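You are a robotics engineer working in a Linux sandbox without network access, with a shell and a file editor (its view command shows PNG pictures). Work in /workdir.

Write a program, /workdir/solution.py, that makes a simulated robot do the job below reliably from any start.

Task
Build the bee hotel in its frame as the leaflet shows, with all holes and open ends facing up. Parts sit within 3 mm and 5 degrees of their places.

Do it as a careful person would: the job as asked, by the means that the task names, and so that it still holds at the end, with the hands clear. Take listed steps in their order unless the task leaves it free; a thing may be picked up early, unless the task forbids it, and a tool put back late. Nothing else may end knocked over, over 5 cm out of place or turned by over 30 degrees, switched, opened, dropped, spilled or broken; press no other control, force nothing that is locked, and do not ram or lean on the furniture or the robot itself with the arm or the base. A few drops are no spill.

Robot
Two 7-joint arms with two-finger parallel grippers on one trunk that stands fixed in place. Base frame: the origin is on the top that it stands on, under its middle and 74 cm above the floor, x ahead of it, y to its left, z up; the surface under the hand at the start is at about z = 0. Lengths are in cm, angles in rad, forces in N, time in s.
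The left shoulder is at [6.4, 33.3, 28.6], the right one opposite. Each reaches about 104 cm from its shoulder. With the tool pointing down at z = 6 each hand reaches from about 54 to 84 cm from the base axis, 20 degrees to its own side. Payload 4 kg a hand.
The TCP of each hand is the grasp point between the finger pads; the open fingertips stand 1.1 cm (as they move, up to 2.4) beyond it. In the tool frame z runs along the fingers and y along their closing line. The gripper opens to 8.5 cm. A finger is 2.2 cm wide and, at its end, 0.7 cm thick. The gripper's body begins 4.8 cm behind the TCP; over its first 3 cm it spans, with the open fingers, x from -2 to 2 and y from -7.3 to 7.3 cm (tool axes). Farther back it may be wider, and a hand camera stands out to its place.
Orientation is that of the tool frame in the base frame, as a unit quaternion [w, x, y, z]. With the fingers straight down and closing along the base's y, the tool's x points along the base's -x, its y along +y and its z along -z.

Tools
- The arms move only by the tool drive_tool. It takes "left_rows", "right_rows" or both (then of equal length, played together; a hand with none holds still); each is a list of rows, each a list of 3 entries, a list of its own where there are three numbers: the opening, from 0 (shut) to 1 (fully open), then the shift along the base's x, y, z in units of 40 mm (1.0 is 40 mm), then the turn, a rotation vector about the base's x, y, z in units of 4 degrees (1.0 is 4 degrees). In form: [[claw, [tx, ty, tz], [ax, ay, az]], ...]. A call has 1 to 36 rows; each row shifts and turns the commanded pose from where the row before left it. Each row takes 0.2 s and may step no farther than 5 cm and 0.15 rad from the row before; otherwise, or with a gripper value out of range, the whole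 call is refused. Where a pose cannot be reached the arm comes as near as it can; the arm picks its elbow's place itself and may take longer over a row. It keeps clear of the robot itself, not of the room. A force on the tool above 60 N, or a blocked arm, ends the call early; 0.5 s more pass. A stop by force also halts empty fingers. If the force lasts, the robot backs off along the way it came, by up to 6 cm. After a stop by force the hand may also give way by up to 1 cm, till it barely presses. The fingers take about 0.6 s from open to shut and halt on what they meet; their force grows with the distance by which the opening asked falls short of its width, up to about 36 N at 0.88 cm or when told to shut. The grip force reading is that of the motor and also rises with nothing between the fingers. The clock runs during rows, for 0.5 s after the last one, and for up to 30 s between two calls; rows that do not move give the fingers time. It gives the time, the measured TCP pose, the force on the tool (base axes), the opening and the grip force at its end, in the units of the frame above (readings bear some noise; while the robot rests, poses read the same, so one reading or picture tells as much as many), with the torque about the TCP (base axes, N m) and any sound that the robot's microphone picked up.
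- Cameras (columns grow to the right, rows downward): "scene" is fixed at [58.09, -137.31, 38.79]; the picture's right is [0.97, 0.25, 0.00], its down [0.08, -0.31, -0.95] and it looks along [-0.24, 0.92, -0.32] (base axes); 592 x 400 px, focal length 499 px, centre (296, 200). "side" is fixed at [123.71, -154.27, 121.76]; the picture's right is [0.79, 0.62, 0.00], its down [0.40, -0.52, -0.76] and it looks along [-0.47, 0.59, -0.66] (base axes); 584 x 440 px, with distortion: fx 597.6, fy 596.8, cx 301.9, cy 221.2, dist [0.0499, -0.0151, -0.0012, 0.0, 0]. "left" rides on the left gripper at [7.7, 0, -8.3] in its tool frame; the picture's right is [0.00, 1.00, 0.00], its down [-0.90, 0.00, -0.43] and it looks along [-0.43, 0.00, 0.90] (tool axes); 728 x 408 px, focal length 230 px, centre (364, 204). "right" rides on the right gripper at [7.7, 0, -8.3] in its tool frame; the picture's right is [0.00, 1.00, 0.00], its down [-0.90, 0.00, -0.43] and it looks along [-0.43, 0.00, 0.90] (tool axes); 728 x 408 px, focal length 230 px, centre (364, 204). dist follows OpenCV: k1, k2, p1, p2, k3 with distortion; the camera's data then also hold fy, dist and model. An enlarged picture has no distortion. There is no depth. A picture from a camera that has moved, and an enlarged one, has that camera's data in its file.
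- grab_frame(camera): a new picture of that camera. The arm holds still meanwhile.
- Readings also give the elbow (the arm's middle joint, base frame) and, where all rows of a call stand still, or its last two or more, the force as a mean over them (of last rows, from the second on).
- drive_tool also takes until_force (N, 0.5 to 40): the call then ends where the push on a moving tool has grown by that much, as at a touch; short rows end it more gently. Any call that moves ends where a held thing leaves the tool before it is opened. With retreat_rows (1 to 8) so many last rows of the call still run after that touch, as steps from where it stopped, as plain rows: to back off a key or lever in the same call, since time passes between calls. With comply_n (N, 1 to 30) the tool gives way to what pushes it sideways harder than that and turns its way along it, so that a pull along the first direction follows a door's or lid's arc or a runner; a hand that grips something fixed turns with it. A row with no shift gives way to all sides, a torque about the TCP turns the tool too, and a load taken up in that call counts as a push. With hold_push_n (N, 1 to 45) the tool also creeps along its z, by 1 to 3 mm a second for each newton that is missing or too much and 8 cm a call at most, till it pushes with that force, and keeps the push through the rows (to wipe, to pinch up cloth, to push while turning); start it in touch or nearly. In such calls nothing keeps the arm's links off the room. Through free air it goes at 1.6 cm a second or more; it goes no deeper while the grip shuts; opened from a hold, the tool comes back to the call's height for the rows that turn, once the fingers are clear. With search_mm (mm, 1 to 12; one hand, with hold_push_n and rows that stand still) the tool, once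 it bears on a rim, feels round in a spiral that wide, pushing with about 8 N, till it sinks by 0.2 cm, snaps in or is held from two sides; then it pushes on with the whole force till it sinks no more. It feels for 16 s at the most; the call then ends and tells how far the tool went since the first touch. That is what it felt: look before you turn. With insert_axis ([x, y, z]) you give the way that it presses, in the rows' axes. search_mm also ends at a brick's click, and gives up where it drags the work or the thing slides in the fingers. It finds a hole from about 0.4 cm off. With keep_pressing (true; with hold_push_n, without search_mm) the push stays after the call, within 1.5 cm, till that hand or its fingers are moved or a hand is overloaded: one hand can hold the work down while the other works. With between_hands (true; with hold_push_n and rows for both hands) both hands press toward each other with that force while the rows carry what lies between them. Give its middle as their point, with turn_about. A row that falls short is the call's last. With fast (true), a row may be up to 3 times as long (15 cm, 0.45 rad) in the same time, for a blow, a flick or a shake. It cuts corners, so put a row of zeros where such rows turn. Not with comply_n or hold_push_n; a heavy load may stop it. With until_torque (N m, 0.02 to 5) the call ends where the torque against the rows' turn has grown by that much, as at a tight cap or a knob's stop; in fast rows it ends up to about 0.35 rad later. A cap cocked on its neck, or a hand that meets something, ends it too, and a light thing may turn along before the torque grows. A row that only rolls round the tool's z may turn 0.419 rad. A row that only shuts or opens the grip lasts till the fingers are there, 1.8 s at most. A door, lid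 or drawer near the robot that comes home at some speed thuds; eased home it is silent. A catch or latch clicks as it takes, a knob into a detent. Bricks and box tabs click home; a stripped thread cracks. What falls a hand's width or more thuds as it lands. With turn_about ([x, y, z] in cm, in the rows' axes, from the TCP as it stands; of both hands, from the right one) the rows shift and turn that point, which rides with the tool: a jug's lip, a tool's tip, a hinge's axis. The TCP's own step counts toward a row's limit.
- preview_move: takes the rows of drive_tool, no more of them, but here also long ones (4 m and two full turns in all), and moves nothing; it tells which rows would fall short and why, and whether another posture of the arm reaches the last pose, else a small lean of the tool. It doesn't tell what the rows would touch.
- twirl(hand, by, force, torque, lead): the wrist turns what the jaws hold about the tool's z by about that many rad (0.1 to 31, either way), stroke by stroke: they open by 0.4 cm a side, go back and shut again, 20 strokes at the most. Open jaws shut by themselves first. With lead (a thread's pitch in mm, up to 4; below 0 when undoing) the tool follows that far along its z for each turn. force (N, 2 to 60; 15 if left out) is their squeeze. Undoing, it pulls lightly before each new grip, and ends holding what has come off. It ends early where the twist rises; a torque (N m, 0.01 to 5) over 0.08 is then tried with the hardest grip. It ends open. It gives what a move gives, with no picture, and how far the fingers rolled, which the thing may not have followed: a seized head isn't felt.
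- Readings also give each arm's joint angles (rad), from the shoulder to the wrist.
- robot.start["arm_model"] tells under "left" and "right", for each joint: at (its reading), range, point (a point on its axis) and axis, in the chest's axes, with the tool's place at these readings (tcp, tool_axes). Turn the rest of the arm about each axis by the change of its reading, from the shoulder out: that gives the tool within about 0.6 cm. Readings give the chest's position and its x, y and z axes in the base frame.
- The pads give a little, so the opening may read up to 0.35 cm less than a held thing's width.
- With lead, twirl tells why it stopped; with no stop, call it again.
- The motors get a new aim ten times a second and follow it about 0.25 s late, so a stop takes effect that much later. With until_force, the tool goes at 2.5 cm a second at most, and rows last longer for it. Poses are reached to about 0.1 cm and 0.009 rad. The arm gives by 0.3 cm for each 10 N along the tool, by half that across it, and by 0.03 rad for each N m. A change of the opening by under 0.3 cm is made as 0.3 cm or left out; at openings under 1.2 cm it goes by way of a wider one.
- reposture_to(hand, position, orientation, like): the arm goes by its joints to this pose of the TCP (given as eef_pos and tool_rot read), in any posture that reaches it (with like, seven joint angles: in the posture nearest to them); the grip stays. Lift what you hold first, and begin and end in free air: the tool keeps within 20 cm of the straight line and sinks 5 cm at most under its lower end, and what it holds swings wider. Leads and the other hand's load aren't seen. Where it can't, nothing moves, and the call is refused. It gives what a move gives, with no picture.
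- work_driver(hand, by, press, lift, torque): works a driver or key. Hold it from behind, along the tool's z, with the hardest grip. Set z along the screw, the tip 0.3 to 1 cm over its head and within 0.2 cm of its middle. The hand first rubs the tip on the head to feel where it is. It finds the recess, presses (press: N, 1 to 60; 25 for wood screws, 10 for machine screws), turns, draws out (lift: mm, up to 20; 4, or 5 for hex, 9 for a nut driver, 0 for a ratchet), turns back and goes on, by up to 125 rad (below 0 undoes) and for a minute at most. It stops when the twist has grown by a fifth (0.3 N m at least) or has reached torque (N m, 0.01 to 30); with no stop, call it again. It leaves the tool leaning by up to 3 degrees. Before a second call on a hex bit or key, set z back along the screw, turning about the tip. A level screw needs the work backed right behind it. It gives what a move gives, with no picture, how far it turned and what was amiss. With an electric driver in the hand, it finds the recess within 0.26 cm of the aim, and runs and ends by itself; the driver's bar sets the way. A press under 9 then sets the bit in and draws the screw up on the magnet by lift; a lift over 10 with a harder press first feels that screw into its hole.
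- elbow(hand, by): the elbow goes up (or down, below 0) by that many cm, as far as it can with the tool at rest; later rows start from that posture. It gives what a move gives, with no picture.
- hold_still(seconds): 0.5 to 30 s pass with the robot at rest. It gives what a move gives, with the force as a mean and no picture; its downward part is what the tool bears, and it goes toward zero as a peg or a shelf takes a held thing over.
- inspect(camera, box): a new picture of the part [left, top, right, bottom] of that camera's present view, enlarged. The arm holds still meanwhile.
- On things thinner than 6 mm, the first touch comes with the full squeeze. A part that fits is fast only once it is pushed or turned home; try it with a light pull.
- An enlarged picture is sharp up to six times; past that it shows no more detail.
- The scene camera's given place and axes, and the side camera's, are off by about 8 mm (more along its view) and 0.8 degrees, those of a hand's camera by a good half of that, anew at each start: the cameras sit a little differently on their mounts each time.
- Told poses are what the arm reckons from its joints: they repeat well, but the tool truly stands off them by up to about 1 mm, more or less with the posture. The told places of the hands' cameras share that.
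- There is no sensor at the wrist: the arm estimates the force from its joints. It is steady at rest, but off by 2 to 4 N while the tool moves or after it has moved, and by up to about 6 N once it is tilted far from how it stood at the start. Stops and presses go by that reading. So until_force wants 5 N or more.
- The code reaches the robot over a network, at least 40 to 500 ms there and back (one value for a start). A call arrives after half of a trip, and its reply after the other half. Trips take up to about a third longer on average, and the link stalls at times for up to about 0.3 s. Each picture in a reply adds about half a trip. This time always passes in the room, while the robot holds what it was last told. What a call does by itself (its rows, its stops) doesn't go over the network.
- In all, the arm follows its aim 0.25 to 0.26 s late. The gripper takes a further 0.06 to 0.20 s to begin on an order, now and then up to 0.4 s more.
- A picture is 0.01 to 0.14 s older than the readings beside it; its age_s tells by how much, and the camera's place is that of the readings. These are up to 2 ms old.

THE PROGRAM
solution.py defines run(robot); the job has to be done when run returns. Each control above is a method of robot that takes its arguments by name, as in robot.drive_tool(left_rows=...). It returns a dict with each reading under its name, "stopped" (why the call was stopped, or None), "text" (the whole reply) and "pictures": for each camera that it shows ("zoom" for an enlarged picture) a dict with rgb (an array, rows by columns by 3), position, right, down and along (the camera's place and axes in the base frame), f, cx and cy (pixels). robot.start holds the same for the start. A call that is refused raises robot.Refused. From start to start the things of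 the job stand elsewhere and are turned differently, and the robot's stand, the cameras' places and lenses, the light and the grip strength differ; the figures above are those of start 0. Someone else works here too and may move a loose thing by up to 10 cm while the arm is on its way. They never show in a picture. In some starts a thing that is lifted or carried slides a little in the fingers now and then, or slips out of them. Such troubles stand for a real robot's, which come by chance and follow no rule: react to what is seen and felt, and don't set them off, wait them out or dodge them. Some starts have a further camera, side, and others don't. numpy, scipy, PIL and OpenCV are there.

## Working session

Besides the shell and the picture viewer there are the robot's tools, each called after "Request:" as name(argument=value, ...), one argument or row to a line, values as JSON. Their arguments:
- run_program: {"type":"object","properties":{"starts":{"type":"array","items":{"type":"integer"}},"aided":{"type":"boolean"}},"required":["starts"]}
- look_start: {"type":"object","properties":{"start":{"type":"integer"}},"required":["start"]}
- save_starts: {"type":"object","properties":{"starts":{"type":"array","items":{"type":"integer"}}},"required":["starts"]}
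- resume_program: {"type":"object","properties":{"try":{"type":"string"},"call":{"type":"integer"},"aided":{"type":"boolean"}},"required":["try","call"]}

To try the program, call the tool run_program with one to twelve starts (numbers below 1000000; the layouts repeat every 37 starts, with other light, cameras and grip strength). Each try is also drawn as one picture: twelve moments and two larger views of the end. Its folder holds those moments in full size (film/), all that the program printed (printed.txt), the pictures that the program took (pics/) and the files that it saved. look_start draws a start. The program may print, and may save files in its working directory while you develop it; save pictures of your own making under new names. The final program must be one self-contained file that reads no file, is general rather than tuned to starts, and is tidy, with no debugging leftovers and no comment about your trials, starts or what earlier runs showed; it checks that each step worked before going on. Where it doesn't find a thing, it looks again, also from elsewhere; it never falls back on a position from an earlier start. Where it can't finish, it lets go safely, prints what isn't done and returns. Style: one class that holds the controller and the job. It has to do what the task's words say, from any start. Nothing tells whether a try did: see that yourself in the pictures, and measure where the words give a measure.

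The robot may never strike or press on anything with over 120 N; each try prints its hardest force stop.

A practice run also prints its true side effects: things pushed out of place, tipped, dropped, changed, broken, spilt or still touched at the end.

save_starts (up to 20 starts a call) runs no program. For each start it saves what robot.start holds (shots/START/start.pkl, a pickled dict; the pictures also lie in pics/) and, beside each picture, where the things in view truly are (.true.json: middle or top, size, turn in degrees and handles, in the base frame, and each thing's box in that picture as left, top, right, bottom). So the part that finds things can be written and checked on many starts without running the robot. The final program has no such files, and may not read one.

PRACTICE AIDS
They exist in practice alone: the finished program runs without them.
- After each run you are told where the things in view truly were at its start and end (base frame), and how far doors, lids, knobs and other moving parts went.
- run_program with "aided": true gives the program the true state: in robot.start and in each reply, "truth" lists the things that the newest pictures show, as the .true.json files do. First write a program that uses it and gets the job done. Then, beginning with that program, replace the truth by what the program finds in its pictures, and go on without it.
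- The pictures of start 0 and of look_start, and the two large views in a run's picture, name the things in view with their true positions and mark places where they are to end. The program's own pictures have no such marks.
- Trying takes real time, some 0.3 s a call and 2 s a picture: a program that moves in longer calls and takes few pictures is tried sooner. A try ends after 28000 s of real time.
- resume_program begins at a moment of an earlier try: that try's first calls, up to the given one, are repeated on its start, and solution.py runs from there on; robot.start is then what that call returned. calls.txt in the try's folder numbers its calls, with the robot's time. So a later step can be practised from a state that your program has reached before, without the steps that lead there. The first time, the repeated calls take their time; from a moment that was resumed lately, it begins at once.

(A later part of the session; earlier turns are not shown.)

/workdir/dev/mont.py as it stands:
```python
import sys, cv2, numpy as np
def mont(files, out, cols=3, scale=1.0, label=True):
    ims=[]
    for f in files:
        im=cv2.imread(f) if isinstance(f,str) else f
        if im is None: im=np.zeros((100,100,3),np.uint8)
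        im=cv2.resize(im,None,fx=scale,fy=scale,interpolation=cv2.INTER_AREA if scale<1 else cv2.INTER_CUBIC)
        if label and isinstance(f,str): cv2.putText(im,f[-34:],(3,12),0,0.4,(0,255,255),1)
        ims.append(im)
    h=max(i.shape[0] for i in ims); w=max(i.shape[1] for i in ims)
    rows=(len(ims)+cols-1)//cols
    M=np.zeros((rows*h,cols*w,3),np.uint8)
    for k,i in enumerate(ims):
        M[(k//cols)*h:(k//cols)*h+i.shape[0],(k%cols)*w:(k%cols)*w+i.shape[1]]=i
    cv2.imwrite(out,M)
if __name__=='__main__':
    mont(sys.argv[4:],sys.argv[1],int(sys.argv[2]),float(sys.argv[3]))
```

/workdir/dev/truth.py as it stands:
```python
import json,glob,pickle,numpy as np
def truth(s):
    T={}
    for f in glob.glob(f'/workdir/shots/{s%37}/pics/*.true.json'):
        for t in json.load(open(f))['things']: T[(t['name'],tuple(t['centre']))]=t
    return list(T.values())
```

Request:
run_program(
  starts=[43,51,53,54,55,56,74,75,76,77,78,79],
)

```text
start 43: the program ran to its end; ended at 1243 s after 609 calls; force stops 0; side effects: none; picture: runs/024_start43/film.png
truly, at the start (base frame, cm): grooved shelf board middle [36.5, -84.0, 3.6], turned 90.0 degrees; plain shelf board middle [31.5, -84.0, 3.6], turned 90.0 degrees; divider board middle [41.5, -88.7, 3.6], turned 90.0 degrees; drilled block middle [17.6, -33.2, 3.7], turned 79.0 degrees; roof board middle [26.5, -84.0, 5.0], turned 90.0 degrees; divider board middle [41.5, -79.3, 3.6], turned 90.0 degrees; drilled block middle [34.6, -6.6, 3.7], turned -67.0 degrees; roof board middle [21.5, -84.0, 5.0], turned 90.0 degrees; lacewing block middle [11.7, -21.1, 3.7], turned -120.0 degrees; cane plate middle [51.5, -77.6, 1.7], turned 99.0 degrees; thick bamboo cane middle [15.4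, -42.4, 4.5], turned -160.0 degrees; thin bamboo cane middle [24.0, -34.5, 4.5], turned 90.0 degrees; thin bamboo cane middle [30.0, -28.7, 4.5], turned 90.0 degrees; thick bamboo cane middle [34.0, -33.9, 4.5], turned -135.0 degrees; thick bamboo cane middle [40.0, -25.8, 4.5], turned -64.0 degrees; thin bamboo cane middle [24.0, -22.9, 4.5], turned 90.0 degrees
truly, at the end (base frame, cm): grooved shelf board middle [41.4, -54.0, 4.2], turned 90.0 degrees; plain shelf board middle [32.8, -53.9, 4.2], turned 90.0 degrees; divider board middle [44.3, -51.0, 4.2], turned -180.0 degrees; drilled block middle [44.3, -48.0, 4.9], turned 90.0 degrees; roof board middle [28.0, -60.4, 5.6], turned 125.0 degrees; divider board middle [44.4, -56.8, 4.2], turned -180.0 degrees; drilled block middle [44.4, -59.7, 4.9], turned 90.0 degrees; roof board middle [28.0, -47.6, 5.6], turned -125.0 degrees; lacewing block middle [44.4, -53.8, 4.9], turned 91.0 degrees; cane plate middle [37.2, -54.0, 7.3], turned 90.0 degrees; thick bamboo cane middle [39.1, -60.3, 5.7], turned -84.0 degrees; thin bamboo cane middle [39.1, -56.8, 5.7], turned 180.0 degrees; thin bamboo cane middle [35.5, -51.3, 5.7], turned -30.0 degrees; thick bamboo cane middle [35.4, -56.8, 5.7], turned 150.0 degrees; thick bamboo cane middle [39.1, -51.2, 5.7], turned -169.0 degrees; thin bamboo cane middle [39.1, -47.8, 5.7], turned 15.0 degrees
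The bee hotel is built.

start 51: the program ran to its end; ended at 1207 s after 604 calls; force stops 0; side effects: none; picture: runs/024_start51/film.png
truly, at the start (base frame, cm): grooved shelf board middle [31.5, -84.0, 3.6], turned 90.0 degrees; plain shelf board middle [26.5, -84.0, 3.6], turned 90.0 degrees; divider board middle [36.5, -88.7, 3.6], turned 90.0 degrees; drilled block middle [37.3, -35.3, 3.7], turned 121.0 degrees; roof board middle [21.5, -84.0, 5.0], turned 90.0 degrees; divider board middle [36.5, -79.3, 3.6], turned 90.0 degrees; drilled block middle [36.3, -24.8, 3.7], turned -127.0 degrees; roof board middle [16.5, -84.0, 5.0], turned 90.0 degrees; lacewing block middle [19.3, -7.9, 3.7], turned -112.0 degrees; cane plate middle [44.0, -80.8, 1.7], turned 92.0 degrees; thick bamboo cane middle [12.9, -37.3, 4.5], turned 100.0 degrees; thin bamboo cane middle [19.0, -34.5, 4.5], turned 90.0 degrees; thin bamboo cane middle [25.0, -28.7, 4.5], turned 90.0 degrees; thick bamboo cane middle [4.9, -41.0, 4.5], turned -43.0 degrees; thick bamboo cane middle [48.8, -39.2, 4.5], turned -155.0 degrees; thin bamboo cane middle [19.0, -22.9, 4.5], turned 90.0 degrees
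truly, at the end (base frame, cm): grooved shelf board middle [36.3, -53.9, 4.2], turned 90.0 degrees; plain shelf board middle [27.7, -53.9, 4.2], turned 90.0 degrees; divider board middle [39.3, -50.9, 4.2], turned -180.0 degrees; drilled block middle [39.4, -59.6, 4.9], turned 90.0 degrees; roof board middle [23.0, -60.3, 5.6], turned 125.0 degrees; divider board middle [39.3, -56.7, 4.2], turned -180.0 degrees; drilled block middle [39.3, -47.9, 4.9], turned 90.0 degrees; roof board middle [22.9, -47.6, 5.6], turned -125.0 degrees; lacewing block middle [39.4, -53.8, 4.9], turned 91.0 degrees; cane plate middle [32.0, -53.9, 7.3], turned 91.0 degrees; thick bamboo cane middle [33.9, -51.1, 5.7], turned 40.0 degrees; thin bamboo cane middle [33.8, -47.6, 5.7], turned 0.0 degrees; thin bamboo cane middle [33.9, -56.7, 5.7], turned -15.0 degrees; thick bamboo cane middle [30.1, -47.6, 5.7], turned 2.0 degrees; thick bamboo cane middle [30.2, -56.8, 5.7], turned 145.0 degrees; thin bamboo cane middle [30.2, -60.2, 5.7], turned -44.0 degrees
The bee hotel is built.

start 53: the program ran to its end; ended at 1222 s after 643 calls; force stops 0; side effects: none; picture: runs/024_start53/film.png
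truly, at the start (base frame, cm): grooved shelf board middle [36.5, -74.0, 3.6], turned 90.0 degrees; plain shelf board middle [31.5, -74.0, 3.6], turned 90.0 degrees; divider board middle [41.5, -78.7, 3.6], turned 90.0 degrees; drilled block middle [6.3, -20.4, 3.7], turned 16.0 degrees; roof board middle [26.5, -74.0, 5.0], turned 90.0 degrees; divider board middle [41.5, -69.3, 3.6], turned 90.0 degrees; drilled block middle [39.5, 0.0, 3.7], turned 121.0 degrees; roof board middle [21.5, -74.0, 5.0], turned 90.0 degrees; lacewing block middle [43.3, -16.8, 3.7], turned -104.0 degrees; cane plate middle [51.8, -69.3, 1.7], turned 96.0 degrees; thick bamboo cane middle [42.1, -26.5, 4.5], turned 54.0 degrees; thin bamboo cane middle [24.0, -24.5, 4.5], turned 90.0 degrees; thin bamboo cane middle [30.0, -18.7, 4.5], turned 90.0 degrees; thick bamboo cane middle [15.5, -49.6, 4.5], turned 87.0 degrees; thick bamboo cane middle [51.5, -16.6, 4.5], turned 137.0 degrees; thin bamboo cane middle [24.0, -12.9, 4.5], turned 90.0 degrees
truly, at the end (base frame, cm): grooved shelf board middle [41.4, -44.0, 4.2], turned 90.0 degrees; plain shelf board middle [32.8, -43.9, 4.2], turned 90.0 degrees; divider board middle [44.4, -41.0, 4.2], turned -180.0 degrees; drilled block middle [44.4, -38.1, 4.9], turned 90.0 degrees; roof board middle [28.0, -50.3, 5.6], turned 125.0 degrees; divider board middle [44.4, -46.9, 4.2], turned -180.0 degrees; drilled block middle [44.3, -49.8, 4.9], turned 90.0 degrees; roof board middle [28.1, -37.4, 5.6], turned 55.0 degrees; lacewing block middle [44.4, -43.8, 4.9], turned 90.0 degrees; cane plate middle [37.2, -44.0, 7.3], turned 90.0 degrees; thick bamboo cane middle [35.4, -46.7, 5.7], turned -38.0 degrees; thin bamboo cane middle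 [39.1, -46.8, 5.7], turned -31.0 degrees; thin bamboo cane middle [35.3, -41.1, 5.7], turned -30.0 degrees; thick bamboo cane middle [39.1, -50.2, 5.7], turned 161.0 degrees; thick bamboo cane middle [39.1, -41.2, 5.7], turned 32.0 degrees; thin bamboo cane middle [35.4, -50.3, 5.7], turned -45.0 degrees
The bee hotel is built.

start 54: the program ran to its end; ended at 1307 s after 622 calls; force stops 0; side effects: none; picture: runs/024_start54/film.png
truly, at the start (base frame, cm): grooved shelf board middle [36.5, -79.0, 3.6], turned 90.0 degrees; plain shelf board middle [31.5, -79.0, 3.6], turned 90.0 degrees; divider board middle [41.5, -83.7, 3.6], turned 90.0 degrees; drilled block middle [6.1, -22.0, 3.7], turned 164.0 degrees; roof board middle [26.5, -79.0, 5.0], turned 90.0 degrees; divider board middle [41.5, -74.3, 3.6], turned 90.0 degrees; drilled block middle [46.4, -16.7, 3.7], turned -74.0 degrees; roof board middle [21.5, -79.0, 5.0], turned 90.0 degrees; lacewing block middle [37.1, -16.6, 3.7], turned 101.0 degrees; cane plate middle [52.3, -76.1, 1.7], turned 92.0 degrees; thick bamboo cane middle [18.1, -14.2, 4.5], turned -80.0 degrees; thin bamboo cane middle [24.0, -29.5, 4.5], turned 90.0 degrees; thin bamboo cane middle [30.0, -23.7, 4.5], turned 90.0 degrees; thick bamboo cane middle [17.8, -27.6, 4.5], turned -56.0 degrees; thick bamboo cane middle [31.2, -33.3, 4.5], turned -113.0 degrees; thin bamboo cane middle [24.0, -17.9, 4.5], turned 90.0 degrees
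truly, at the end (base frame, cm): grooved shelf board middle [41.4, -49.1, 4.2], turned 90.0 degrees; plain shelf board middle [32.8, -49.1, 4.2], turned 90.0 degrees; divider board middle [44.3, -46.1, 4.2], turned -179.0 degrees; drilled block middle [44.3, -43.3, 4.9], turned 91.0 degrees; roof board middle [28.0, -55.6, 5.6], turned 125.0 degrees; divider board middle [44.4, -52.0, 4.2], turned -179.0 degrees; drilled block middle [44.4, -54.8, 4.9], turned 91.0 degrees; roof board middle [27.9, -42.8, 5.6], turned -125.0 degrees; lacewing block middle [44.3, -49.0, 4.9], turned -90.0 degrees; cane plate middle [37.2, -49.1, 7.3], turned 90.0 degrees; thick bamboo cane middle [39.0, -46.3, 5.7], turned 129.0 degrees; thin bamboo cane middle [39.1, -42.8, 5.7], turned 165.0 degrees; thin bamboo cane middle [35.2, -46.4, 5.7], turned -14.0 degrees; thick bamboo cane middle [35.3, -42.9, 5.7], turned -130.0 degrees; thick bamboo cane middle [35.2, -51.9, 5.7], turned 172.0 degrees; thin bamboo cane middle [39.0, -51.9, 5.7], turned -45.0 degrees
The bee hotel is built.

start 55: the program ran to its end; ended at 1362 s after 634 calls; force stops 0; side effects: none; picture: runs/024_start55/film.png
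truly, at the start (base frame, cm): grooved shelf board middle [41.5, -79.0, 3.6], turned 90.0 degrees; plain shelf board middle [36.5, -79.0, 3.6], turned 90.0 degrees; divider board middle [46.5, -83.7, 3.6], turned 90.0 degrees; drilled block middle [41.8, -30.8, 3.7], turned 10.0 degrees; roof board middle [31.5, -79.0, 5.0], turned 90.0 degrees; divider board middle [46.5, -74.3, 3.6], turned 90.0 degrees; drilled block middle [49.7, -29.1, 3.7], turned 95.0 degrees; roof board middle [26.5, -79.0, 5.0], turned 90.0 degrees; lacewing block middle [54.3, -13.7, 3.7], turned -51.0 degrees; cane plate middle [56.0, -75.4, 1.7], turned -86.0 degrees; thick bamboo cane middle [40.9, 1.0, 4.5], turned -9.0 degrees; thin bamboo cane middle [29.0, -29.5, 4.5], turned 90.0 degrees; thin bamboo cane middle [35.0, -23.7, 4.5], turned 90.0 degrees; thick bamboo cane middle [43.0, -7.9, 4.5], turned -74.0 degrees; thick bamboo cane middle [53.3, -22.6, 4.5], turned -13.0 degrees; thin bamboo cane middle [29.0, -17.9, 4.5], turned 90.0 degrees
truly, at the end (base frame, cm): grooved shelf board middle [46.4, -49.1, 4.2], turned 91.0 degrees; plain shelf board middle [37.8, -49.1, 4.2], turned 91.0 degrees; divider board middle [49.3, -46.1, 4.2], turned -179.0 degrees; drilled block middle [49.4, -43.1, 4.9], turned -89.0 degrees; roof board middle [33.1, -55.7, 5.6], turned 126.0 degrees; divider board middle [49.4, -52.0, 4.2], turned -179.0 degrees; drilled block middle [49.4, -54.9, 4.9], turned -90.0 degrees; roof board middle [33.0, -42.8, 5.6], turned -124.0 degrees; lacewing block middle [49.5, -48.9, 4.9], turned -89.0 degrees; cane plate middle [42.2, -49.2, 7.3], turned -89.0 degrees; thick bamboo cane middle [40.2, -42.9, 5.7], turned -128.0 degrees; thin bamboo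 cane middle [40.2, -46.4, 5.7], turned 168.0 degrees; thin bamboo cane middle [44.0, -51.9, 5.7], turned 166.0 degrees; thick bamboo cane middle [43.9, -46.4, 5.7], turned 167.0 degrees; thick bamboo cane middle [40.3, -52.1, 5.7], turned -106.0 degrees; thin bamboo cane middle [40.4, -55.5, 5.7], turned -31.0 degrees
The bee hotel is built.

start 56: the program ran to its end; ended at 1182 s after 593 calls; force stops 0; side effects: none; picture: runs/024_start56/film.png
truly, at the start (base frame, cm): grooved shelf board middle [41.5, -79.0, 3.6], turned 90.0 degrees; plain shelf board middle [36.5, -79.0, 3.6], turned 90.0 degrees; divider board middle [46.5, -83.7, 3.6], turned 90.0 degrees; drilled block middle [23.0, -24.5, 3.7], turned -42.0 degrees; roof board middle [31.5, -79.0, 5.0], turned 90.0 degrees; divider board middle [46.5, -74.3, 3.6], turned 90.0 degrees; drilled block middle [56.5, -31.5, 3.7], turned -102.0 degrees; roof board middle [26.5, -79.0, 5.0], turned 90.0 degrees; lacewing block middle [57.7, -23.0, 3.7], turned -37.0 degrees; cane plate middle [55.6, -84.6, 1.7], turned -76.0 degrees; thick bamboo cane middle [42.6, -5.7, 4.5], turned 119.0 degrees; thin bamboo cane middle [29.0, -29.5, 4.5], turned 90.0 degrees; thin bamboo cane middle [35.0, -23.7, 4.5], turned 90.0 degrees; thick bamboo cane middle [44.8, -27.5, 4.5], turned 33.0 degrees; thick bamboo cane middle [18.4, -13.6, 4.5], turned 50.0 degrees; thin bamboo cane middle [29.0, -17.9, 4.5], turned 90.0 degrees
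truly, at the end (base frame, cm): grooved shelf board middle [46.4, -49.0, 4.2], turned 90.0 degrees; plain shelf board middle [37.7, -48.9, 4.2], turned 90.0 degrees; divider board middle [49.4, -46.1, 4.2], turned 180.0 degrees; drilled block middle [49.3, -43.1, 4.9], turned -90.0 degrees; roof board middle [33.0, -55.5, 5.6], turned 125.0 degrees; divider board middle [49.4, -51.9, 4.2], turned 180.0 degrees; drilled block middle [49.3, -54.8, 4.9], turned 90.0 degrees; roof board middle [33.0, -42.6, 5.6], turned -125.0 degrees; lacewing block middle [49.3, -49.0, 4.9], turned -90.0 degrees; cane plate middle [42.2, -49.0, 7.3], turned -90.0 degrees; thick bamboo cane middle [44.0, -46.3, 5.7], turned -2.0 degrees; thin bamboo cane middle [40.3, -46.3, 5.7], turned -15.0 degrees; thin bamboo cane middle [44.0, -51.8, 5.7], turned 165.0 degrees; thick bamboo cane middle [40.2, -51.9, 5.7], turned -57.0 degrees; thick bamboo cane middle [40.4, -42.7, 5.7], turned -40.0 degrees; thin bamboo cane middle [40.3, -55.3, 5.7], turned -31.0 degrees
The bee hotel is built.

start 74: the program ran to its end; ended at 1260 s after 637 calls; force stops 0; side effects: none; picture: runs/024_start74/film.png
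truly, at the start (base frame, cm): grooved shelf board middle [41.5, -79.0, 3.6], turned 90.0 degrees; plain shelf board middle [36.5, -79.0, 3.6], turned 90.0 degrees; divider board middle [46.5, -83.7, 3.6], turned 90.0 degrees; drilled block middle [17.6, -18.2, 3.7], turned 24.0 degrees; roof board middle [31.5, -79.0, 5.0], turned 90.0 degrees; divider board middle [46.5, -74.3, 3.6], turned 90.0 degrees; drilled block middle [18.5, -42.2, 3.7], turned -82.0 degrees; roof board middle [26.5, -79.0, 5.0], turned 90.0 degrees; lacewing block middle [49.0, -19.5, 3.7], turned -154.0 degrees; cane plate middle [55.7, -80.1, 1.7], turned 87.0 degrees; thick bamboo cane middle [42.2, -29.8, 4.5], turned -79.0 degrees; thin bamboo cane middle [29.0, -29.5, 4.5], turned 90.0 degrees; thin bamboo cane middle [35.0, -23.7, 4.5], turned 90.0 degrees; thick bamboo cane middle [24.3, -19.0, 4.5], turned -38.0 degrees; thick bamboo cane middle [58.9, -10.7, 4.5], turned 53.0 degrees; thin bamboo cane middle [29.0, -17.9, 4.5], turned 90.0 degrees
truly, at the end (base frame, cm): grooved shelf board middle [46.4, -49.1, 4.2], turned 90.0 degrees; plain shelf board middle [37.8, -49.0, 4.2], turned 90.0 degrees; divider board middle [49.4, -46.2, 4.2], turned 180.0 degrees; drilled block middle [49.3, -55.0, 4.9], turned -91.0 degrees; roof board middle [32.9, -55.5, 5.6], turned 125.0 degrees; divider board middle [49.3, -52.1, 4.2], turned 180.0 degrees; drilled block middle [49.4, -43.2, 4.9], turned -90.0 degrees; roof board middle [33.0, -42.7, 5.6], turned -125.0 degrees; lacewing block middle [49.3, -49.1, 4.9], turned 89.0 degrees; cane plate middle [42.2, -49.2, 7.3], turned 90.0 degrees; thick bamboo cane middle [40.3, -52.0, 5.7], turned -154.0 degrees; thin bamboo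 cane middle [40.4, -46.4, 5.7], turned -15.0 degrees; thin bamboo cane middle [44.1, -52.0, 5.7], turned -15.0 degrees; thick bamboo cane middle [44.0, -46.4, 5.7], turned -158.0 degrees; thick bamboo cane middle [40.5, -42.9, 5.7], turned 22.0 degrees; thin bamboo cane middle [40.3, -55.5, 5.7], turned -31.0 degrees
Not done: thin cane

start 75: the program ran to its end; ended at 1357 s after 627 calls; force stops 0; side effects: none; picture: runs/024_start75/film.png
truly, at the start (base frame, cm): grooved shelf board middle [41.5, -79.0, 3.6], turned 90.0 degrees; plain shelf board middle [36.5, -79.0, 3.6], turned 90.0 degrees; divider board middle [46.5, -83.7, 3.6], turned 90.0 degrees; drilled block middle [22.4, -41.8, 3.7], turned -54.0 degrees; roof board middle [31.5, -79.0, 5.0], turned 90.0 degrees; divider board middle [46.5, -74.3, 3.6], turned 90.0 degrees; drilled block middle [42.9, -17.5, 3.7], turned -143.0 degrees; roof board middle [26.5, -79.0, 5.0], turned 90.0 degrees; lacewing block middle [18.8, -24.5, 3.7], turned -101.0 degrees; cane plate middle [55.9, -72.7, 1.7], turned 91.0 degrees; thick bamboo cane middle [13.9, -42.9, 4.5], turned -22.0 degrees; thin bamboo cane middle [29.0, -29.5, 4.5], turned 90.0 degrees; thin bamboo cane middle [35.0, -23.7, 4.5], turned 90.0 degrees; thick bamboo cane middle [60.6, -15.6, 4.5], turned 109.0 degrees; thick bamboo cane middle [52.9, -19.4, 4.5], turned -109.0 degrees; thin bamboo cane middle [29.0, -17.9, 4.5], turned 90.0 degrees
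truly, at the end (base frame, cm): grooved shelf board middle [46.3, -48.9, 4.2], turned 90.0 degrees; plain shelf board middle [37.7, -48.9, 4.2], turned 90.0 degrees; divider board middle [49.3, -46.0, 4.2], turned -180.0 degrees; drilled block middle [49.3, -43.0, 4.9], turned -90.0 degrees; roof board middle [33.0, -55.4, 5.6], turned 125.0 degrees; divider board middle [49.3, -51.8, 4.2], turned -180.0 degrees; drilled block middle [49.3, -54.7, 4.9], turned 90.0 degrees; roof board middle [32.9, -42.6, 5.6], turned -125.0 degrees; lacewing block middle [49.3, -48.9, 4.9], turned 90.0 degrees; cane plate middle [42.2, -48.9, 7.3], turned 90.0 degrees; thick bamboo cane middle [44.0, -55.2, 5.7], turned 54.0 degrees; thin bamboo cane middle [40.3, -46.1, 5.7], turned 166.0 degrees; thin bamboo cane middle [44.0, -51.7, 5.7], turned -14.0 degrees; thick bamboo cane middle [43.9, -46.2, 5.7], turned 4.0 degrees; thick bamboo cane middle [40.2, -51.8, 5.7], turned 161.0 degrees; thin bamboo cane middle [40.4, -55.2, 5.7], turned 105.0 degrees
The bee hotel is built.

start 76: the program ran to its end; ended at 1307 s after 622 calls; force stops 0; side effects: none; picture: runs/024_start76/film.png
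truly, at the start (base frame, cm): grooved shelf board middle [31.5, -79.0, 3.6], turned 90.0 degrees; plain shelf board middle [26.5, -79.0, 3.6], turned 90.0 degrees; divider board middle [36.5, -83.7, 3.6], turned 90.0 degrees; drilled block middle [15.4, -2.6, 3.7], turned -135.0 degrees; roof board middle [21.5, -79.0, 5.0], turned 90.0 degrees; divider board middle [36.5, -74.3, 3.6], turned 90.0 degrees; drilled block middle [35.6, -30.2, 3.7], turned -88.0 degrees; roof board middle [16.5, -79.0, 5.0], turned 90.0 degrees; lacewing block middle [35.7, -22.4, 3.7], turned -126.0 degrees; cane plate middle [45.6, -74.3, 1.7], turned -94.0 degrees; thick bamboo cane middle [15.0, -11.9, 4.5], turned 11.0 degrees; thin bamboo cane middle [19.0, -29.5, 4.5], turned 90.0 degrees; thin bamboo cane middle [25.0, -23.7, 4.5], turned 90.0 degrees; thick bamboo cane middle [31.8, -8.3, 4.5], turned -127.0 degrees; thick bamboo cane middle [46.8, -26.4, 4.5], turned 171.0 degrees; thin bamboo cane middle [19.0, -17.9, 4.5], turned 90.0 degrees
truly, at the end (base frame, cm): grooved shelf board middle [36.4, -49.0, 4.2], turned 90.0 degrees; plain shelf board middle [27.8, -49.0, 4.2], turned 90.0 degrees; divider board middle [39.4, -46.1, 4.2], turned 180.0 degrees; drilled block middle [39.5, -43.2, 4.9], turned 90.0 degrees; roof board middle [23.0, -55.4, 5.6], turned 125.0 degrees; divider board middle [39.4, -52.0, 4.2], turned 179.0 degrees; drilled block middle [39.3, -54.9, 4.9], turned 90.0 degrees; roof board middle [23.1, -42.5, 5.6], turned -125.0 degrees; lacewing block middle [39.4, -49.1, 4.9], turned 90.0 degrees; cane plate middle [32.3, -49.1, 7.3], turned -90.0 degrees; thick bamboo cane middle [30.5, -42.9, 5.7], turned -34.0 degrees; thin bamboo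 cane middle [34.1, -52.0, 5.7], turned -15.0 degrees; thin bamboo cane middle [30.5, -55.5, 5.7], turned -31.0 degrees; thick bamboo cane middle [34.1, -46.4, 5.7], turned 99.0 degrees; thick bamboo cane middle [30.4, -51.9, 5.7], turned 81.0 degrees; thin bamboo cane middle [34.1, -42.9, 5.7], turned -90.0 degrees
The bee hotel is built.

start 77: the program ran to its end; ended at 1309 s after 627 calls; force stops 0; side effects: none; picture: runs/024_start77/film.png
truly, at the start (base frame, cm): grooved shelf board middle [41.5, -79.0, 3.6], turned 90.0 degrees; plain shelf board middle [36.5, -79.0, 3.6], turned 90.0 degrees; divider board middle [46.5, -83.7, 3.6], turned 90.0 degrees; drilled block middle [15.4, -36.4, 3.7], turned -127.0 degrees; roof board middle [31.5, -79.0, 5.0], turned 90.0 degrees; divider board middle [46.5, -74.3, 3.6], turned 90.0 degrees; drilled block middle [23.1, -16.5, 3.7], turned 95.0 degrees; roof board middle [26.5, -79.0, 5.0], turned 90.0 degrees; lacewing block middle [44.1, -0.9, 3.7], turned 153.0 degrees; cane plate middle [55.7, -84.7, 1.7], turned -97.0 degrees; thick bamboo cane middle [20.1, -59.3, 4.5], turned -57.0 degrees; thin bamboo cane middle [29.0, -29.5, 4.5], turned 90.0 degrees; thin bamboo cane middle [35.0, -23.7, 4.5], turned 90.0 degrees; thick bamboo cane middle [42.4, -19.1, 4.5], turned 113.0 degrees; thick bamboo cane middle [48.9, -31.2, 4.5], turned 149.0 degrees; thin bamboo cane middle [29.0, -17.9, 4.5], turned 90.0 degrees
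truly, at the end (base frame, cm): grooved shelf board middle [46.5, -49.0, 4.2], turned 90.0 degrees; plain shelf board middle [37.9, -49.1, 4.2], turned 91.0 degrees; divider board middle [49.4, -46.1, 4.2], turned -180.0 degrees; drilled block middle [49.4, -43.1, 4.9], turned -89.0 degrees; roof board middle [33.1, -55.6, 5.6], turned 125.0 degrees; divider board middle [49.4, -51.9, 4.2], turned -180.0 degrees; drilled block middle [49.5, -54.8, 4.9], turned -89.0 degrees; roof board middle [33.0, -42.8, 5.6], turned -124.0 degrees; lacewing block middle [49.5, -49.0, 4.9], turned 90.0 degrees; cane plate middle [42.3, -49.1, 7.3], turned -90.0 degrees; thick bamboo cane middle [40.3, -42.8, 5.7], turned -87.0 degrees; thin bamboo cane middle [40.4, -46.4, 5.7], turned -14.0 degrees; thin bamboo cane middle [44.2, -52.0, 5.7], turned -14.0 degrees; thick bamboo cane middle [44.1, -46.3, 5.7], turned 8.0 degrees; thick bamboo cane middle [40.4, -51.9, 5.7], turned 75.0 degrees; thin bamboo cane middle [40.5, -55.5, 5.7], turned -32.0 degrees
The bee hotel is built.

start 78: the program ran to its end; ended at 1195 s after 602 calls; force stops 0; side effects: none; picture: runs/024_start78/film.png
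truly, at the start (base frame, cm): grooved shelf board middle [41.5, -79.0, 3.6], turned 90.0 degrees; plain shelf board middle [36.5, -79.0, 3.6], turned 90.0 degrees; divider board middle [46.5, -83.7, 3.6], turned 90.0 degrees; drilled block middle [42.8, -23.6, 3.7], turned -2.0 degrees; roof board middle [31.5, -79.0, 5.0], turned 90.0 degrees; divider board middle [46.5, -74.3, 3.6], turned 90.0 degrees; drilled block middle [41.4, -15.5, 3.7], turned -138.0 degrees; roof board middle [26.5, -79.0, 5.0], turned 90.0 degrees; lacewing block middle [20.2, -12.5, 3.7], turned 171.0 degrees; cane plate middle [56.6, -74.2, 1.7], turned 91.0 degrees; thick bamboo cane middle [52.7, -21.8, 4.5], turned 62.0 degrees; thin bamboo cane middle [29.0, -29.5, 4.5], turned 90.0 degrees; thin bamboo cane middle [35.0, -23.7, 4.5], turned 90.0 degrees; thick bamboo cane middle [13.8, -33.1, 4.5], turned -112.0 degrees; thick bamboo cane middle [54.6, -33.4, 4.5], turned 99.0 degrees; thin bamboo cane middle [29.0, -17.9, 4.5], turned 90.0 degrees
truly, at the end (base frame, cm): grooved shelf board middle [46.4, -48.9, 4.2], turned 91.0 degrees; plain shelf board middle [37.8, -49.0, 4.2], turned 91.0 degrees; divider board middle [49.3, -45.9, 4.2], turned -179.0 degrees; drilled block middle [49.4, -54.7, 4.9], turned -89.0 degrees; roof board middle [33.1, -55.4, 5.6], turned 126.0 degrees; divider board middle [49.4, -51.8, 4.2], turned -179.0 degrees; drilled block middle [49.3, -42.9, 4.9], turned 91.0 degrees; roof board middle [32.9, -42.7, 5.6], turned -124.0 degrees; lacewing block middle [49.4, -48.8, 4.9], turned 92.0 degrees; cane plate middle [42.2, -48.9, 7.3], turned 91.0 degrees; thick bamboo cane middle [40.2, -42.6, 5.7], turned 48.0 degrees; thin bamboo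 cane middle [40.4, -46.2, 5.7], turned -14.0 degrees; thin bamboo cane middle [44.2, -51.8, 5.7], turned -14.0 degrees; thick bamboo cane middle [44.1, -55.2, 5.7], turned -81.0 degrees; thick bamboo cane middle [44.0, -46.2, 5.7], turned 10.0 degrees; thin bamboo cane middle [40.4, -55.3, 5.7], turned -31.0 degrees
The bee hotel is built.

start 79: the program ran to its end; ended at 1293 s after 622 calls; force stops 0; side effects: none; picture: runs/024_start79/film.png
truly, at the start (base frame, cm): grooved shelf board middle [41.5, -79.0, 3.6], turned 90.0 degrees; plain shelf board middle [36.5, -79.0, 3.6], turned 90.0 degrees; divider board middle [46.5, -83.7, 3.6], turned 90.0 degrees; drilled block middle [45.9, -23.7, 3.7], turned -127.0 degrees; roof board middle [31.5, -79.0, 5.0], turned 90.0 degrees; divider board middle [46.5, -74.3, 3.6], turned 90.0 degrees; drilled block middle [24.0, -3.4, 3.7], turned -126.0 degrees; roof board middle [26.5, -79.0, 5.0], turned 90.0 degrees; lacewing block middle [41.4, -14.4, 3.7], turned -46.0 degrees; cane plate middle [57.4, -79.2, 1.7], turned -92.0 degrees; thick bamboo cane middle [57.4, -38.7, 4.5], turned -79.0 degrees; thin bamboo cane middle [29.0, -29.5, 4.5], turned 90.0 degrees; thin bamboo cane middle [35.0, -23.7, 4.5], turned 90.0 degrees; thick bamboo cane middle [38.6, -3.2, 4.5], turned 143.0 degrees; thick bamboo cane middle [23.6, -38.2, 4.5], turned 82.0 degrees; thin bamboo cane middle [29.0, -17.9, 4.5], turned 90.0 degrees
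truly, at the end (base frame, cm): grooved shelf board middle [46.3, -49.0, 4.2], turned 90.0 degrees; plain shelf board middle [37.6, -49.1, 4.2], turned 90.0 degrees; divider board middle [49.3, -46.1, 4.2], turned -179.0 degrees; drilled block middle [49.2, -54.9, 4.9], turned 90.0 degrees; roof board middle [32.8, -55.4, 5.6], turned 125.0 degrees; divider board middle [49.2, -51.9, 4.2], turned -180.0 degrees; drilled block middle [49.2, -43.1, 4.9], turned 90.0 degrees; roof board middle [32.8, -42.6, 5.6], turned -125.0 degrees; lacewing block middle [49.3, -49.0, 4.9], turned -90.0 degrees; cane plate middle [42.1, -49.1, 7.3], turned -90.0 degrees; thick bamboo cane middle [40.3, -51.9, 5.7], turned -153.0 degrees; thin bamboo cane middle [40.2, -46.3, 5.7], turned -14.0 degrees; thin bamboo cane middle [44.0, -51.8, 5.7], turned 166.0 degrees; thick bamboo cane middle [43.8, -46.3, 5.7], turned 9.0 degrees; thick bamboo cane middle [44.0, -55.3, 5.7], turned 127.0 degrees; thin bamboo cane middle [40.2, -55.4, 5.7], turned -32.0 degrees
The bee hotel is built.
```

```bash
cd /workdir/dev; python rep.py 024 | cut -c1-130 | head -120; grep -h final ../runs/024_start74/notes.txt; grep -c LOST ../runs/024_start*/notes.txt
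```

```text
##### 43
5  in hand [ 0.34 -0.02 0.41 -0.03 0.64 0.15] (0.94,189) (0.92,142) SLID #87
6  in hand [ 0.12 -0.04 0.4 0.21 0.21 0.2 ] (0.91,143) (0.91,156) SLID #100
7  in hand [-0.01 -0.03 0.63 -0.03 0.08 0. ] (0.86,248) (0.95,328) SLID #111
13  check [-0.01 -0.13 0.01 0.18 -0.02 0. ] (0.66,43) #202
16  in hand [-0.18 0.05 -0.08 -0.57 -2.1 -0.01] (0.81,105) (0.90,58) #246
##### 51
0  in hand [-0.12 0.06 -0.12 -0.88 -3.19 0.1 ] (0.94,73) (0.94,200) #22
7  in hand [ 0.07 -0.02 -0.04 -0.12 0.11 0.04] (0.70,250) (0.95,190) #117
##### 53
0  entry 0.86 [ 0.03 -0.04 -0.04 -0.02 -0.09 -0.03] #20
1  in hand [-0.23 0.04 -0.08 -0.81 -3.74 -0.23] (0.97,79) (0.99,152) #43
4  gone drilled block [-0.25 0.04 -2.2 ] (0.21,197) #77
4  in hand [ 0.01 -0.03 0.42 -0.13 0.48 -0.09] (0.94,190) (0.91,154) #87
5  in hand [ 0.36 -0.03 0.17 -0.27 0.49 0.08] (0.97,191) (0.92,194) SLID #112
12  in hand [-0.4 -0.02 0.01 -0.22 -1.98 -0. ] (0.93,70) (0.65,57) #189
14 ! carry stopped stopped in row 16 (right hand): the force on the tool changed by as much as was asked; the commande
18  in hand [-0.03 -0.02 0.33 -0.24 -0.05 -0. ] (0.82,89) (0.92,104) #289
##### 54
0  entry 0.79 [-0.03 -0.05 -0.11 0.35 -0.08 0.01] #20
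8 ! carry stopped stopped in row 17 (right hand): the force on the tool changed by as much as was asked; the commande
18 ! unwind [ 0.62 0.59 1.73 2.1 -0.62 1.21 -1.74] #274
##### 55
0  in hand [ 0.17 0. -0.18 -0.33 2.97 0.14] (0.92,66) (0.89,184) #22
4  gone drilled block [ 0.09 -0.07 -3.81] (0.12,197) #69
14  in hand [ -1.21 -0.03 -0.23 0.02 -10.79 -0. ] (0.90,69) (0.68,45) SLID #211
14  in hand [ -2.31 -0.06 -0.55 0.13 -20.01 0.02] (0.80,67) (0.71,44) SLID #213
14  in hand [ -2.63 0.01 -0.67 -0.24 -23.2 -0.03] (0.85,69) (0.56,41) #215
14  in hand [ -2.45 -0.02 -0.59 -0.11 -22.03 -0.01] (0.91,68) (1.00,41) #219
15  in hand [ 0.09 -0.11 -0.06 0.39 0.03 0. ] (0.74,67) (0.85,59) #228
16  check [0.02 0.03 0.11 0.04 0.18 0. ] (0.74,104) #254
18  in hand [-0.01 -0.04 0.41 0.17 0.04 0.03] (0.98,102) (0.92,118) SLID #273
##### 56
##### 74
0  entry 0.81 [-0.06 -0.14 -0.09 -0.36 0.12 0.14] #20
1  in hand [ 0.1 -0. -0.06 -0.19 0.19 -0.16] (0.63,64) (0.99,142) #33
5  in hand [-0.1 0.04 0.01 -0.18 -0.07 0.08] (0.72,189) (0.92,202) #89
5  in hand [ 0.16 -0.06 0.25 0.32 0.38 -0.03] (0.92,190) (0.95,209) SLID #93
7  entry 0.58 [-0.11 0.07 -0.32 0.73 -0.2 0.01] #119
14  in hand [ 0.05 -0.07 0.03 0.1 0.15 0. ] (0.74,68) (0.71,56) #210
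15  in hand [-0.16 -0.08 0.05 0.15 -0.63 -0. ] (0.73,68) (0.89,60) #227
15  check [ 0.05 -0.03 0. 0.04 0.07 0. ] (0.74,43) #238
16  seen log [-0.2 0.08 0. ] (0.74,119) #239
16  in hand [-0.02 0.08 1.13 -0.23 -0.1 0. ] (0.59,117) (0.65,90) SLID #244
16  in hand [ 0.1 0.26 1.1 -1.69 0.58 -0. ] (0.72,119) (0.86,90) #248
16  in hand [ 0.03 0.3 1.18 -2.31 -0.65 -0.01] (0.69,104) (0.86,56) #252
17  in hand [ 1.24 -0. 1.2 -0.26 0.47 0.03] (0.88,116) (0.90,133) SLID #257
18 ! unwind [ 0.48 0.43 1.3 1.98 -0.46 1.09 -2.13] #278
##### 75
0  entry 0.63 [ 0.01 -0.05 -0.27 0.32 -0.04 0.19] #20
0  entry 0.59 [-0.04 -0.02 -0.31 -0.09 0.15 -0.12] #24
1  in hand [ 0.32 -0.04 -0.03 0.12 0.25 0.06] (0.89,76) (0.99,91) #35
14 ! carry stopped stopped in row 7 (right hand): the force on the tool changed by as much as was asked; the commanded
14 ! carry stopped stopped in row 3 (right hand): the force on the tool changed by as much as was asked; the commanded
##### 76
0  in hand [-0.27 -0.07 -0.17 0.18 -3.52 -0.16] (0.89,144) (0.81,170) #22
2  entry 0.71 [-0.04 0. -0.19 0.03 -0.12 -0. ] #54
##### 77
0  in hand [ 0.29 0.04 -0.1 -0.7 3.81 0.14] (0.93,73) (0.87,161) #22
1  in hand [-0.35 0.03 -0.12 -0.47 0.22 -0.13] (0.88,69) (0.99,127) #31
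14  in hand [ -1.27 -0. -0.18 -0.26 -10.96 -0.02] (0.92,71) (0.55,55) SLID #206
14  in hand [ -2.28 -0.02 -0.46 -0.09 -20.17 -0.01] (0.83,71) (0.50,50) SLID #208
14  in hand [ -2.73 -0.02 -0.9 -0.07 -25.5 -0.01] (0.92,78) (0.51,46) SLID #210
14  in hand [ -2.8 -0.07 -0.91 0.23 -26.52 0.06] (0.85,78) (0.53,43) #212
15 ! unwind [ 0.64 0.74 1.31 2.13 -0.57 0.58 -0.62] #221
##### 78
13  in hand [ 0.02 -0.03 -0.11 -0.21 -0.49 0. ] (0.72,69) (0.84,61) #189
14  in hand [ 0.07 -0.01 -0.12 -0.14 -0.31 0. ] (0.86,69) (0.89,36) SLID #200
14  in hand [-0.97 -0.01 -0.22 -0.33 -9.13 -0.03] (0.92,70) (0.84,58) SLID #204
14  in hand [ -1.68 -0.01 -0.4 -0.26 -15.19 -0.03] (0.89,70) (0.91,64) SLID #206
14  in hand [ -1.8 -0. -0.48 -0.19 -16.72 -0.02] (0.93,71) (0.88,64) #208
15  in hand [ 0.13 -0.03 -0.08 -0.06 0.38 0. ] (0.74,70) (0.65,37) #221
16  in hand [-0.11 0.02 0.02 -0.05 -1.14 0. ] (0.73,119) (0.86,77) #236
16  in hand [-0.08 0.04 0.07 -0.26 0.37 0. ] (0.86,119) (0.71,85) SLID #240
##### 79
0  in hand [ 0.08 -0.1 -0.25 0.42 3.15 0.36] (0.91,142) (0.90,183) #22
1  in hand [-0.01 0.02 -0.05 -0.12 -0.06 0.12] (0.72,139) (0.99,160) #35
14 ! carry stopped stopped in row 8 (right hand): the force on the tool changed by as much as was asked; the commanded
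14  in hand [ -1.59 -0. -0.37 -0.12 -14.2 -0.01] (0.98,68) (0.82,44) SLID #204
final (0.75,6) (0.92,2) (0.87,3) (0.95,5) (0.70,15) (0.81,9) (0.89,9) (0.70,22) (0.78,12) (0.81,13) (0.79,24) (0.83,25) (0.71,19) (0.73,21) (0.73,15) (0.49,7) (0.62,14) (0.86,5) (0.82,8) #281
../runs/024_start43/notes.txt:0
../runs/024_start51/notes.txt:0
../runs/024_start53/notes.txt:0
../runs/024_start54/notes.txt:0
../runs/024_start55/notes.txt:0
../runs/024_start56/notes.txt:0
../runs/024_start74/notes.txt:0
../runs/024_start75/notes.txt:0
../runs/024_start76/notes.txt:0
../runs/024_start77/notes.txt:0
../runs/024_start78/notes.txt:0
../runs/024_start79/notes.txt:0
```

View /workdir/runs/024_start74/film.png

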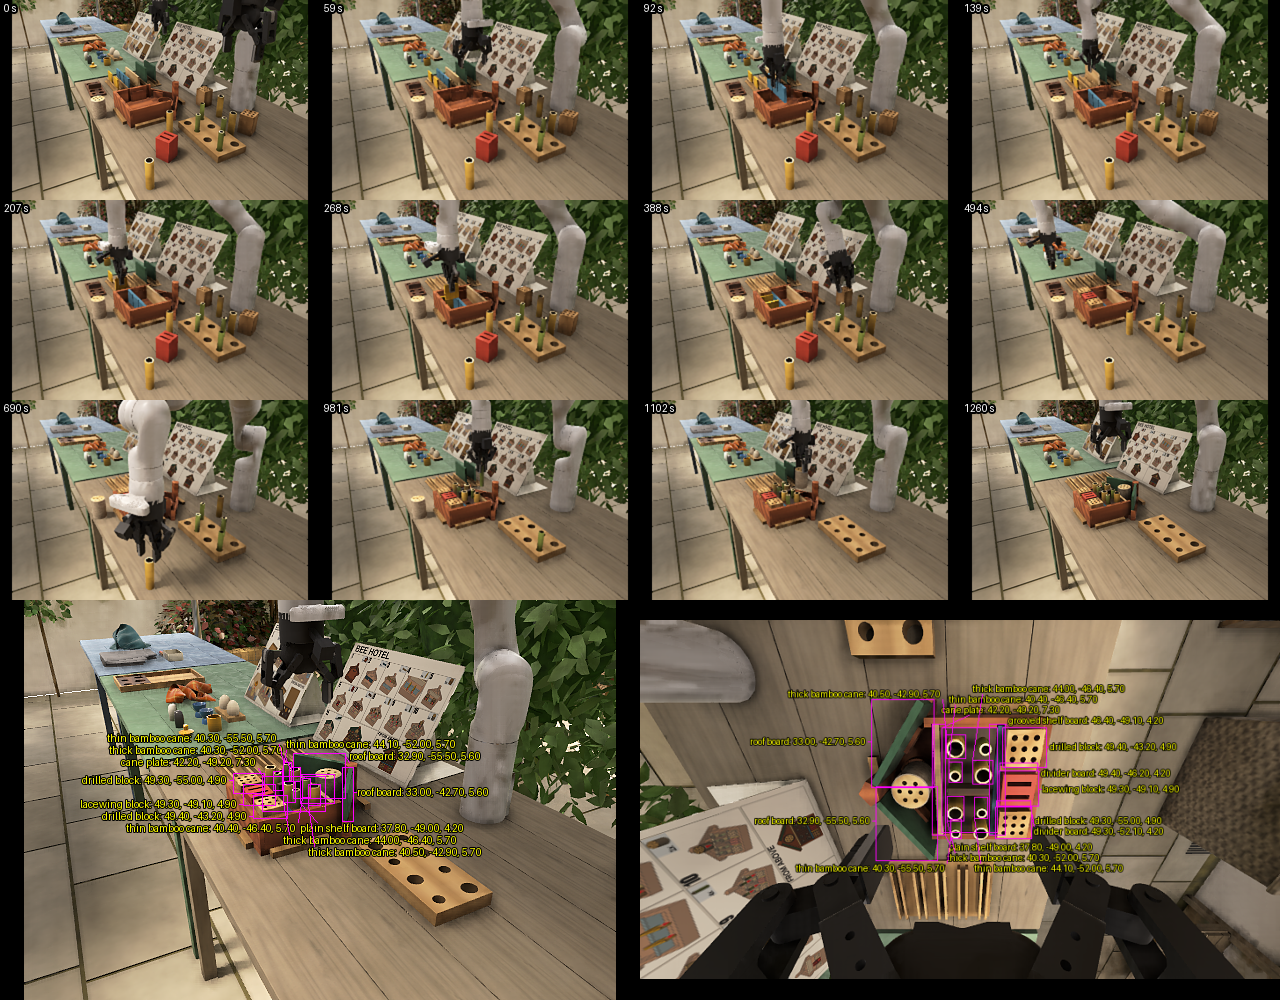

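```bash
cd /workdir/dev; for s in 77 79; do awk '/== step 14/,/== step 15/' ../runs/024_start$s/notes.txt | sed 's/  */ /g' | cut -c1-250 | head -32; echo; done; cat tr.py pv.py
```

```text
== step 14 t 964.50 #198
pick thin cane 3.92 [ 29.03 -17.87 0. ] [ 27.56 33.31 8.76 176.69 -0. -0. ] #198
 seen thin cane [-0.08 -0.04 0. ] (0.92,59) #199
 seen thin cane [-0.03 -0.03 0. ] (0.98,59) #200
 gap 1.68 #200
 way [(1, 3.8), (44, 5.5), (15, 8.5), (4, 11.4), (2, 11.4)] #200
 across (0.93,664) #202
 in hand [-0.05 -0.01 0.06 -0.32 0.04 0. ] (0.98,70) (0.94,51) #202
 across (0.94,651) #204
 in hand [-0.01 -0.02 -0.05 -0.23 -0.26 0. ] (0.97,70) (0.89,47) #204
 across (0.91,661) #206
 in hand [ -1.27 -0. -0.18 -0.26 -10.96 -0.02] (0.92,71) (0.55,55) SLID #206
 way [(5, 8.5), (4, 11.4), (2, 11.4)] #206
 across (0.91,661) #208
 in hand [ -2.28 -0.02 -0.46 -0.09 -20.17 -0.01] (0.83,71) (0.50,50) SLID #208
 way [(5, 8.5), (4, 11.4), (2, 11.4)] #208
 across (0.91,661) #210
 in hand [ -2.73 -0.02 -0.9 -0.07 -25.5 -0.01] (0.92,78) (0.51,46) SLID #210
 way [(5, 8.5), (4, 11.4), (2, 11.4)] #210
 across (0.92,661) #212
 in hand [ -2.8 -0.07 -0.91 0.23 -26.52 0.06] (0.85,78) (0.53,43) #212
 across (0.91,662) #214
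 in hand [ -2.95 -0.03 -0.87 0.04 -27.06 0.02] (0.91,78) (0.41,46) #214
 frame [ 53.19 -48.94 -0.01] 0.34 (0.93,251) #215
 across (0.93,658) #216
 in hand [ -2.95 -0.02 -0.87 0.03 -27.11 0.02] (0.88,78) (0.90,47) #216
 frame [ 53.2 -48.92 0.01] 0.40 (0.97,293) #217
 across (0.94,651) #218
 in hand [ -2.96 -0.03 -0.86 0.05 -27.18 0.02] (0.91,78) (0.58,31) #218
 aligned 2 [-0.03 0.01 0.04 -0.07 0.05 0.12] #218
 entry 0.00 [ 0.05 -0.03 -1.02 -0.04 0.05 0.04] #218
 frame [ 53.18 -48.91 0.01] 0.38 (0.96,293) #219

== step 14 t 960.70 #194
pick thin cane 3.99 [ 29.03 -17.86 0. ] [ 27.56 33.32 8.76 176.68 -0. 0. ] #194
 seen thin cane [-0.04 -0.05 0. ] (0.93,59) #195
 seen thin cane [-0.02 -0.02 0. ] (0.97,59) #196
 gap 1.68 #196
 way [(1, 3.8), (45, 5.5), (13, 8.6), (5, 11.5), (2, 11.5)] #196
 across (0.96,589) #198
 in hand [ 0.07 -0.07 -0.11 0.27 -0.21 0. ] (0.76,67) (0.65,57) #198
 across (0.97,589) #200
 in hand [-0.06 -0.02 0.02 0.15 -0.29 0. ] (0.92,61) (0.66,46) #200
! carry stopped stopped in row 8 (right hand): the force on the tool changed by as much as was asked; the commanded pose now lies on the row's line, as far along as the tool got [ 33.03 -47.04 11.52] [-0.4 -1.7 1.5] #200
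 across (0.96,531) #202
 in hand [-0.18 0.01 0.01 -0.1 -1.26 0. ] (0.97,62) (0.96,25) #202
 way [(10, 9.6), (5, 12.5), (2, 12.5)] #202
 across (0.95,589) #204
 in hand [ -1.59 -0. -0.37 -0.12 -14.2 -0.01] (0.98,68) (0.82,44) SLID #204
 way [(5, 9.6), (5, 12.5), (2, 12.5)] #204
 across (0.95,589) #206
 in hand [ -1.56 0.01 -0.4 -0.16 -14.11 -0.02] (0.94,68) (0.88,42) #206
 across (0.95,589) #208
 in hand [ -1.59 0.02 -0.42 -0.15 -14.38 -0.02] (0.96,66) (0.88,42) #208
 frame [ 53.01 -48.98 -0.01] 0.14 (0.87,426) #209
 across (0.96,590) #210
 in hand [ -1.51 -0. -0.4 -0.05 -13.92 -0. ] (0.94,68) (0.86,42) #210
 frame [ 52.99 -48.98 0.01] 0.19 (0.92,351) #211
 across (0.96,568) #212
 in hand [ -1.5 -0.01 -0.43 -0.02 -13.98 0. ] (0.94,68) (0.94,33) #212
 aligned 2 [ 0.01 0. -0.01 -0.11 -0.25 0.06] #212
 entry 0.00 [ 0.05 0.06 -0.88 -0.08 -0.14 0.07] #212
 frame [ 53.02 -48.99 0.03] 0.20 (0.94,332) #213
 across (0.98,570) #214
 in hand [ -1.56 -0.01 -0.41 -0.01 -14.18 0. ] (0.89,58) (0.93,29) #214

import pickle,sys,numpy as np
np.set_printoptions(precision=2,suppress=True,linewidth=200)
T=pickle.load(open(f'/workdir/runs/{sys.argv[1]}/trace.pkl','rb'))
rows=[t for t in T if t[0]==sys.argv[2]]
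a,b=(int(x) for x in sys.argv[3:5]) if sys.argv[3:] else (0,99)
for t in rows[a:b]: print(t[1],t[2] or '',t[3],t[4],'err',t[5],t[6].round(1),'F',t[7],'gap',t[8],'J',np.array(t[9]),(t[10] or '')[:70])
"""pv.py k box run:idx[r] ...   overlay of logged state"""
from off import *
k=float(sys.argv[1]); box=eval(sys.argv[2]); ims=[]
for a in sys.argv[3:]:
    run,i=a.split(':'); raw=i.endswith('r'); i=int(i.rstrip('r')); L,s=logs(run); e=L[i]; v=view(e); h=hotel(e); T=[t for t in h.things() if t]
    if e.get('held'): T.append(thing(SHAPES[e['held'][0]],v.tool@e['held'][1]))
    v.tag='%s %d %s'%(run,i,v.tag); ims.append(draw(v,[] if raw else T,T,k,box))
mont(ims,'/workdir/dev/m1.png',max(1,int(1600/ims[0].shape[1])))
```

```bash
cd /workdir/dev; cat off.py; python pv.py 1 None 024_start77:203 024_start77:204 024_start77:205 024_start77:206 024_start77:207 024_start77:208
```

```text
import sys, glob, pickle, time, importlib, cv2, numpy as np
sys.path.insert(0,'/workdir'); sys.path.insert(0,'/workdir/dev')
from solution import *
import solution as S
from mont import mont
from truth import truth
np.set_printoptions(precision=3,suppress=True,linewidth=200)
SHAPES={s.name:s for s in vars(S).values() if isinstance(s,SimpleNamespace) and hasattr(s,'edges')}
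def logs(run):
    d=glob.glob(f'/workdir/runs/{run}'+('' if '_' in run else '_*'))[0]
    return pickle.load(open(d+'/log.pkl','rb')), int(d.split('start')[1].split('_')[0])
def hotel(e):
    h=BeeHotel.__new__(BeeHotel); h.camera_in_tool=e['cit']; h.mounts={'right':e['mount'],'scene':e['mount']}; h.measured=lambda: e['tool']; h.note=lambda *a: None; h.steps=leaflet(); h.fixtures=[]; h.missed=[]; h.held=None; h.attempts=0; h.random=np.random.default_rng(0); h.gap=8.5; h.cast=e.get('cast',np.zeros(2)); h.reply={'right_finger_gap':e['gap']}
    h.frame=None if e['frame'] is None else thing(FRAME,e['frame'].copy())
    h.loose=[thing(SHAPES[n],p.copy()) for n,p in e['loose']]; h.built=[thing(SHAPES[n],p.copy()) for n,p in e['built']]
    return h
def view(e,mount=None):
    h=hotel(e)
    if mount is not None: h.mounts['right']=mount
    rgb=cv2.imdecode(e['png'],1); v=h.view_of(dict(e['pic'],rgb=rgb),e.get('camera','right')); v.rgb=rgb; v.tag=e['tag']; return v
def draw(v,items,things=None,k=1.5,box=None):
    im=cv2.resize(v.rgb[:,:,::-1],None,fx=k,fy=k,interpolation=cv2.INTER_CUBIC)
    for it in items:
        p,t=visible_edges(v,it,things or items)
        if not len(p): continue
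        _,miss,st=match_edges(v,p,t,0.15); u,d=project(v,p)
        for q,m,s,dd in zip(u,miss,st,d):
            good=s>6 and abs(m)<0.04+0.6*dd/v.focal
            cv2.circle(im,tuple(np.round(((q+0.5)*k-0.5)*8).astype(int)),7,(255,255,0) if good else (255,0,255),-1,cv2.LINE_AA,3)
    if box is not None: im=im[int(box[1]*k):int(box[3]*k),int(box[0]*k):int(box[2]*k)]
    cv2.putText(im,v.tag,(3,14),0,0.5,(0,255,255),1)
    return im
def short(T):
    return np.r_[T[:3,3],np.degrees(Rotation.from_matrix(T[:3,:3]).as_rotvec())]
def prep(run,idx):
    L,s=logs(run); h0=hotel([e for e in L if e['tag']=='step0'][0]); h0.map_bench()
    h=hotel(L[idx[-1]]); h.fixtures=h0.fixtures; h.off_bench=h0.off_bench
    return h,[view(L[i]) for i in idx]
```

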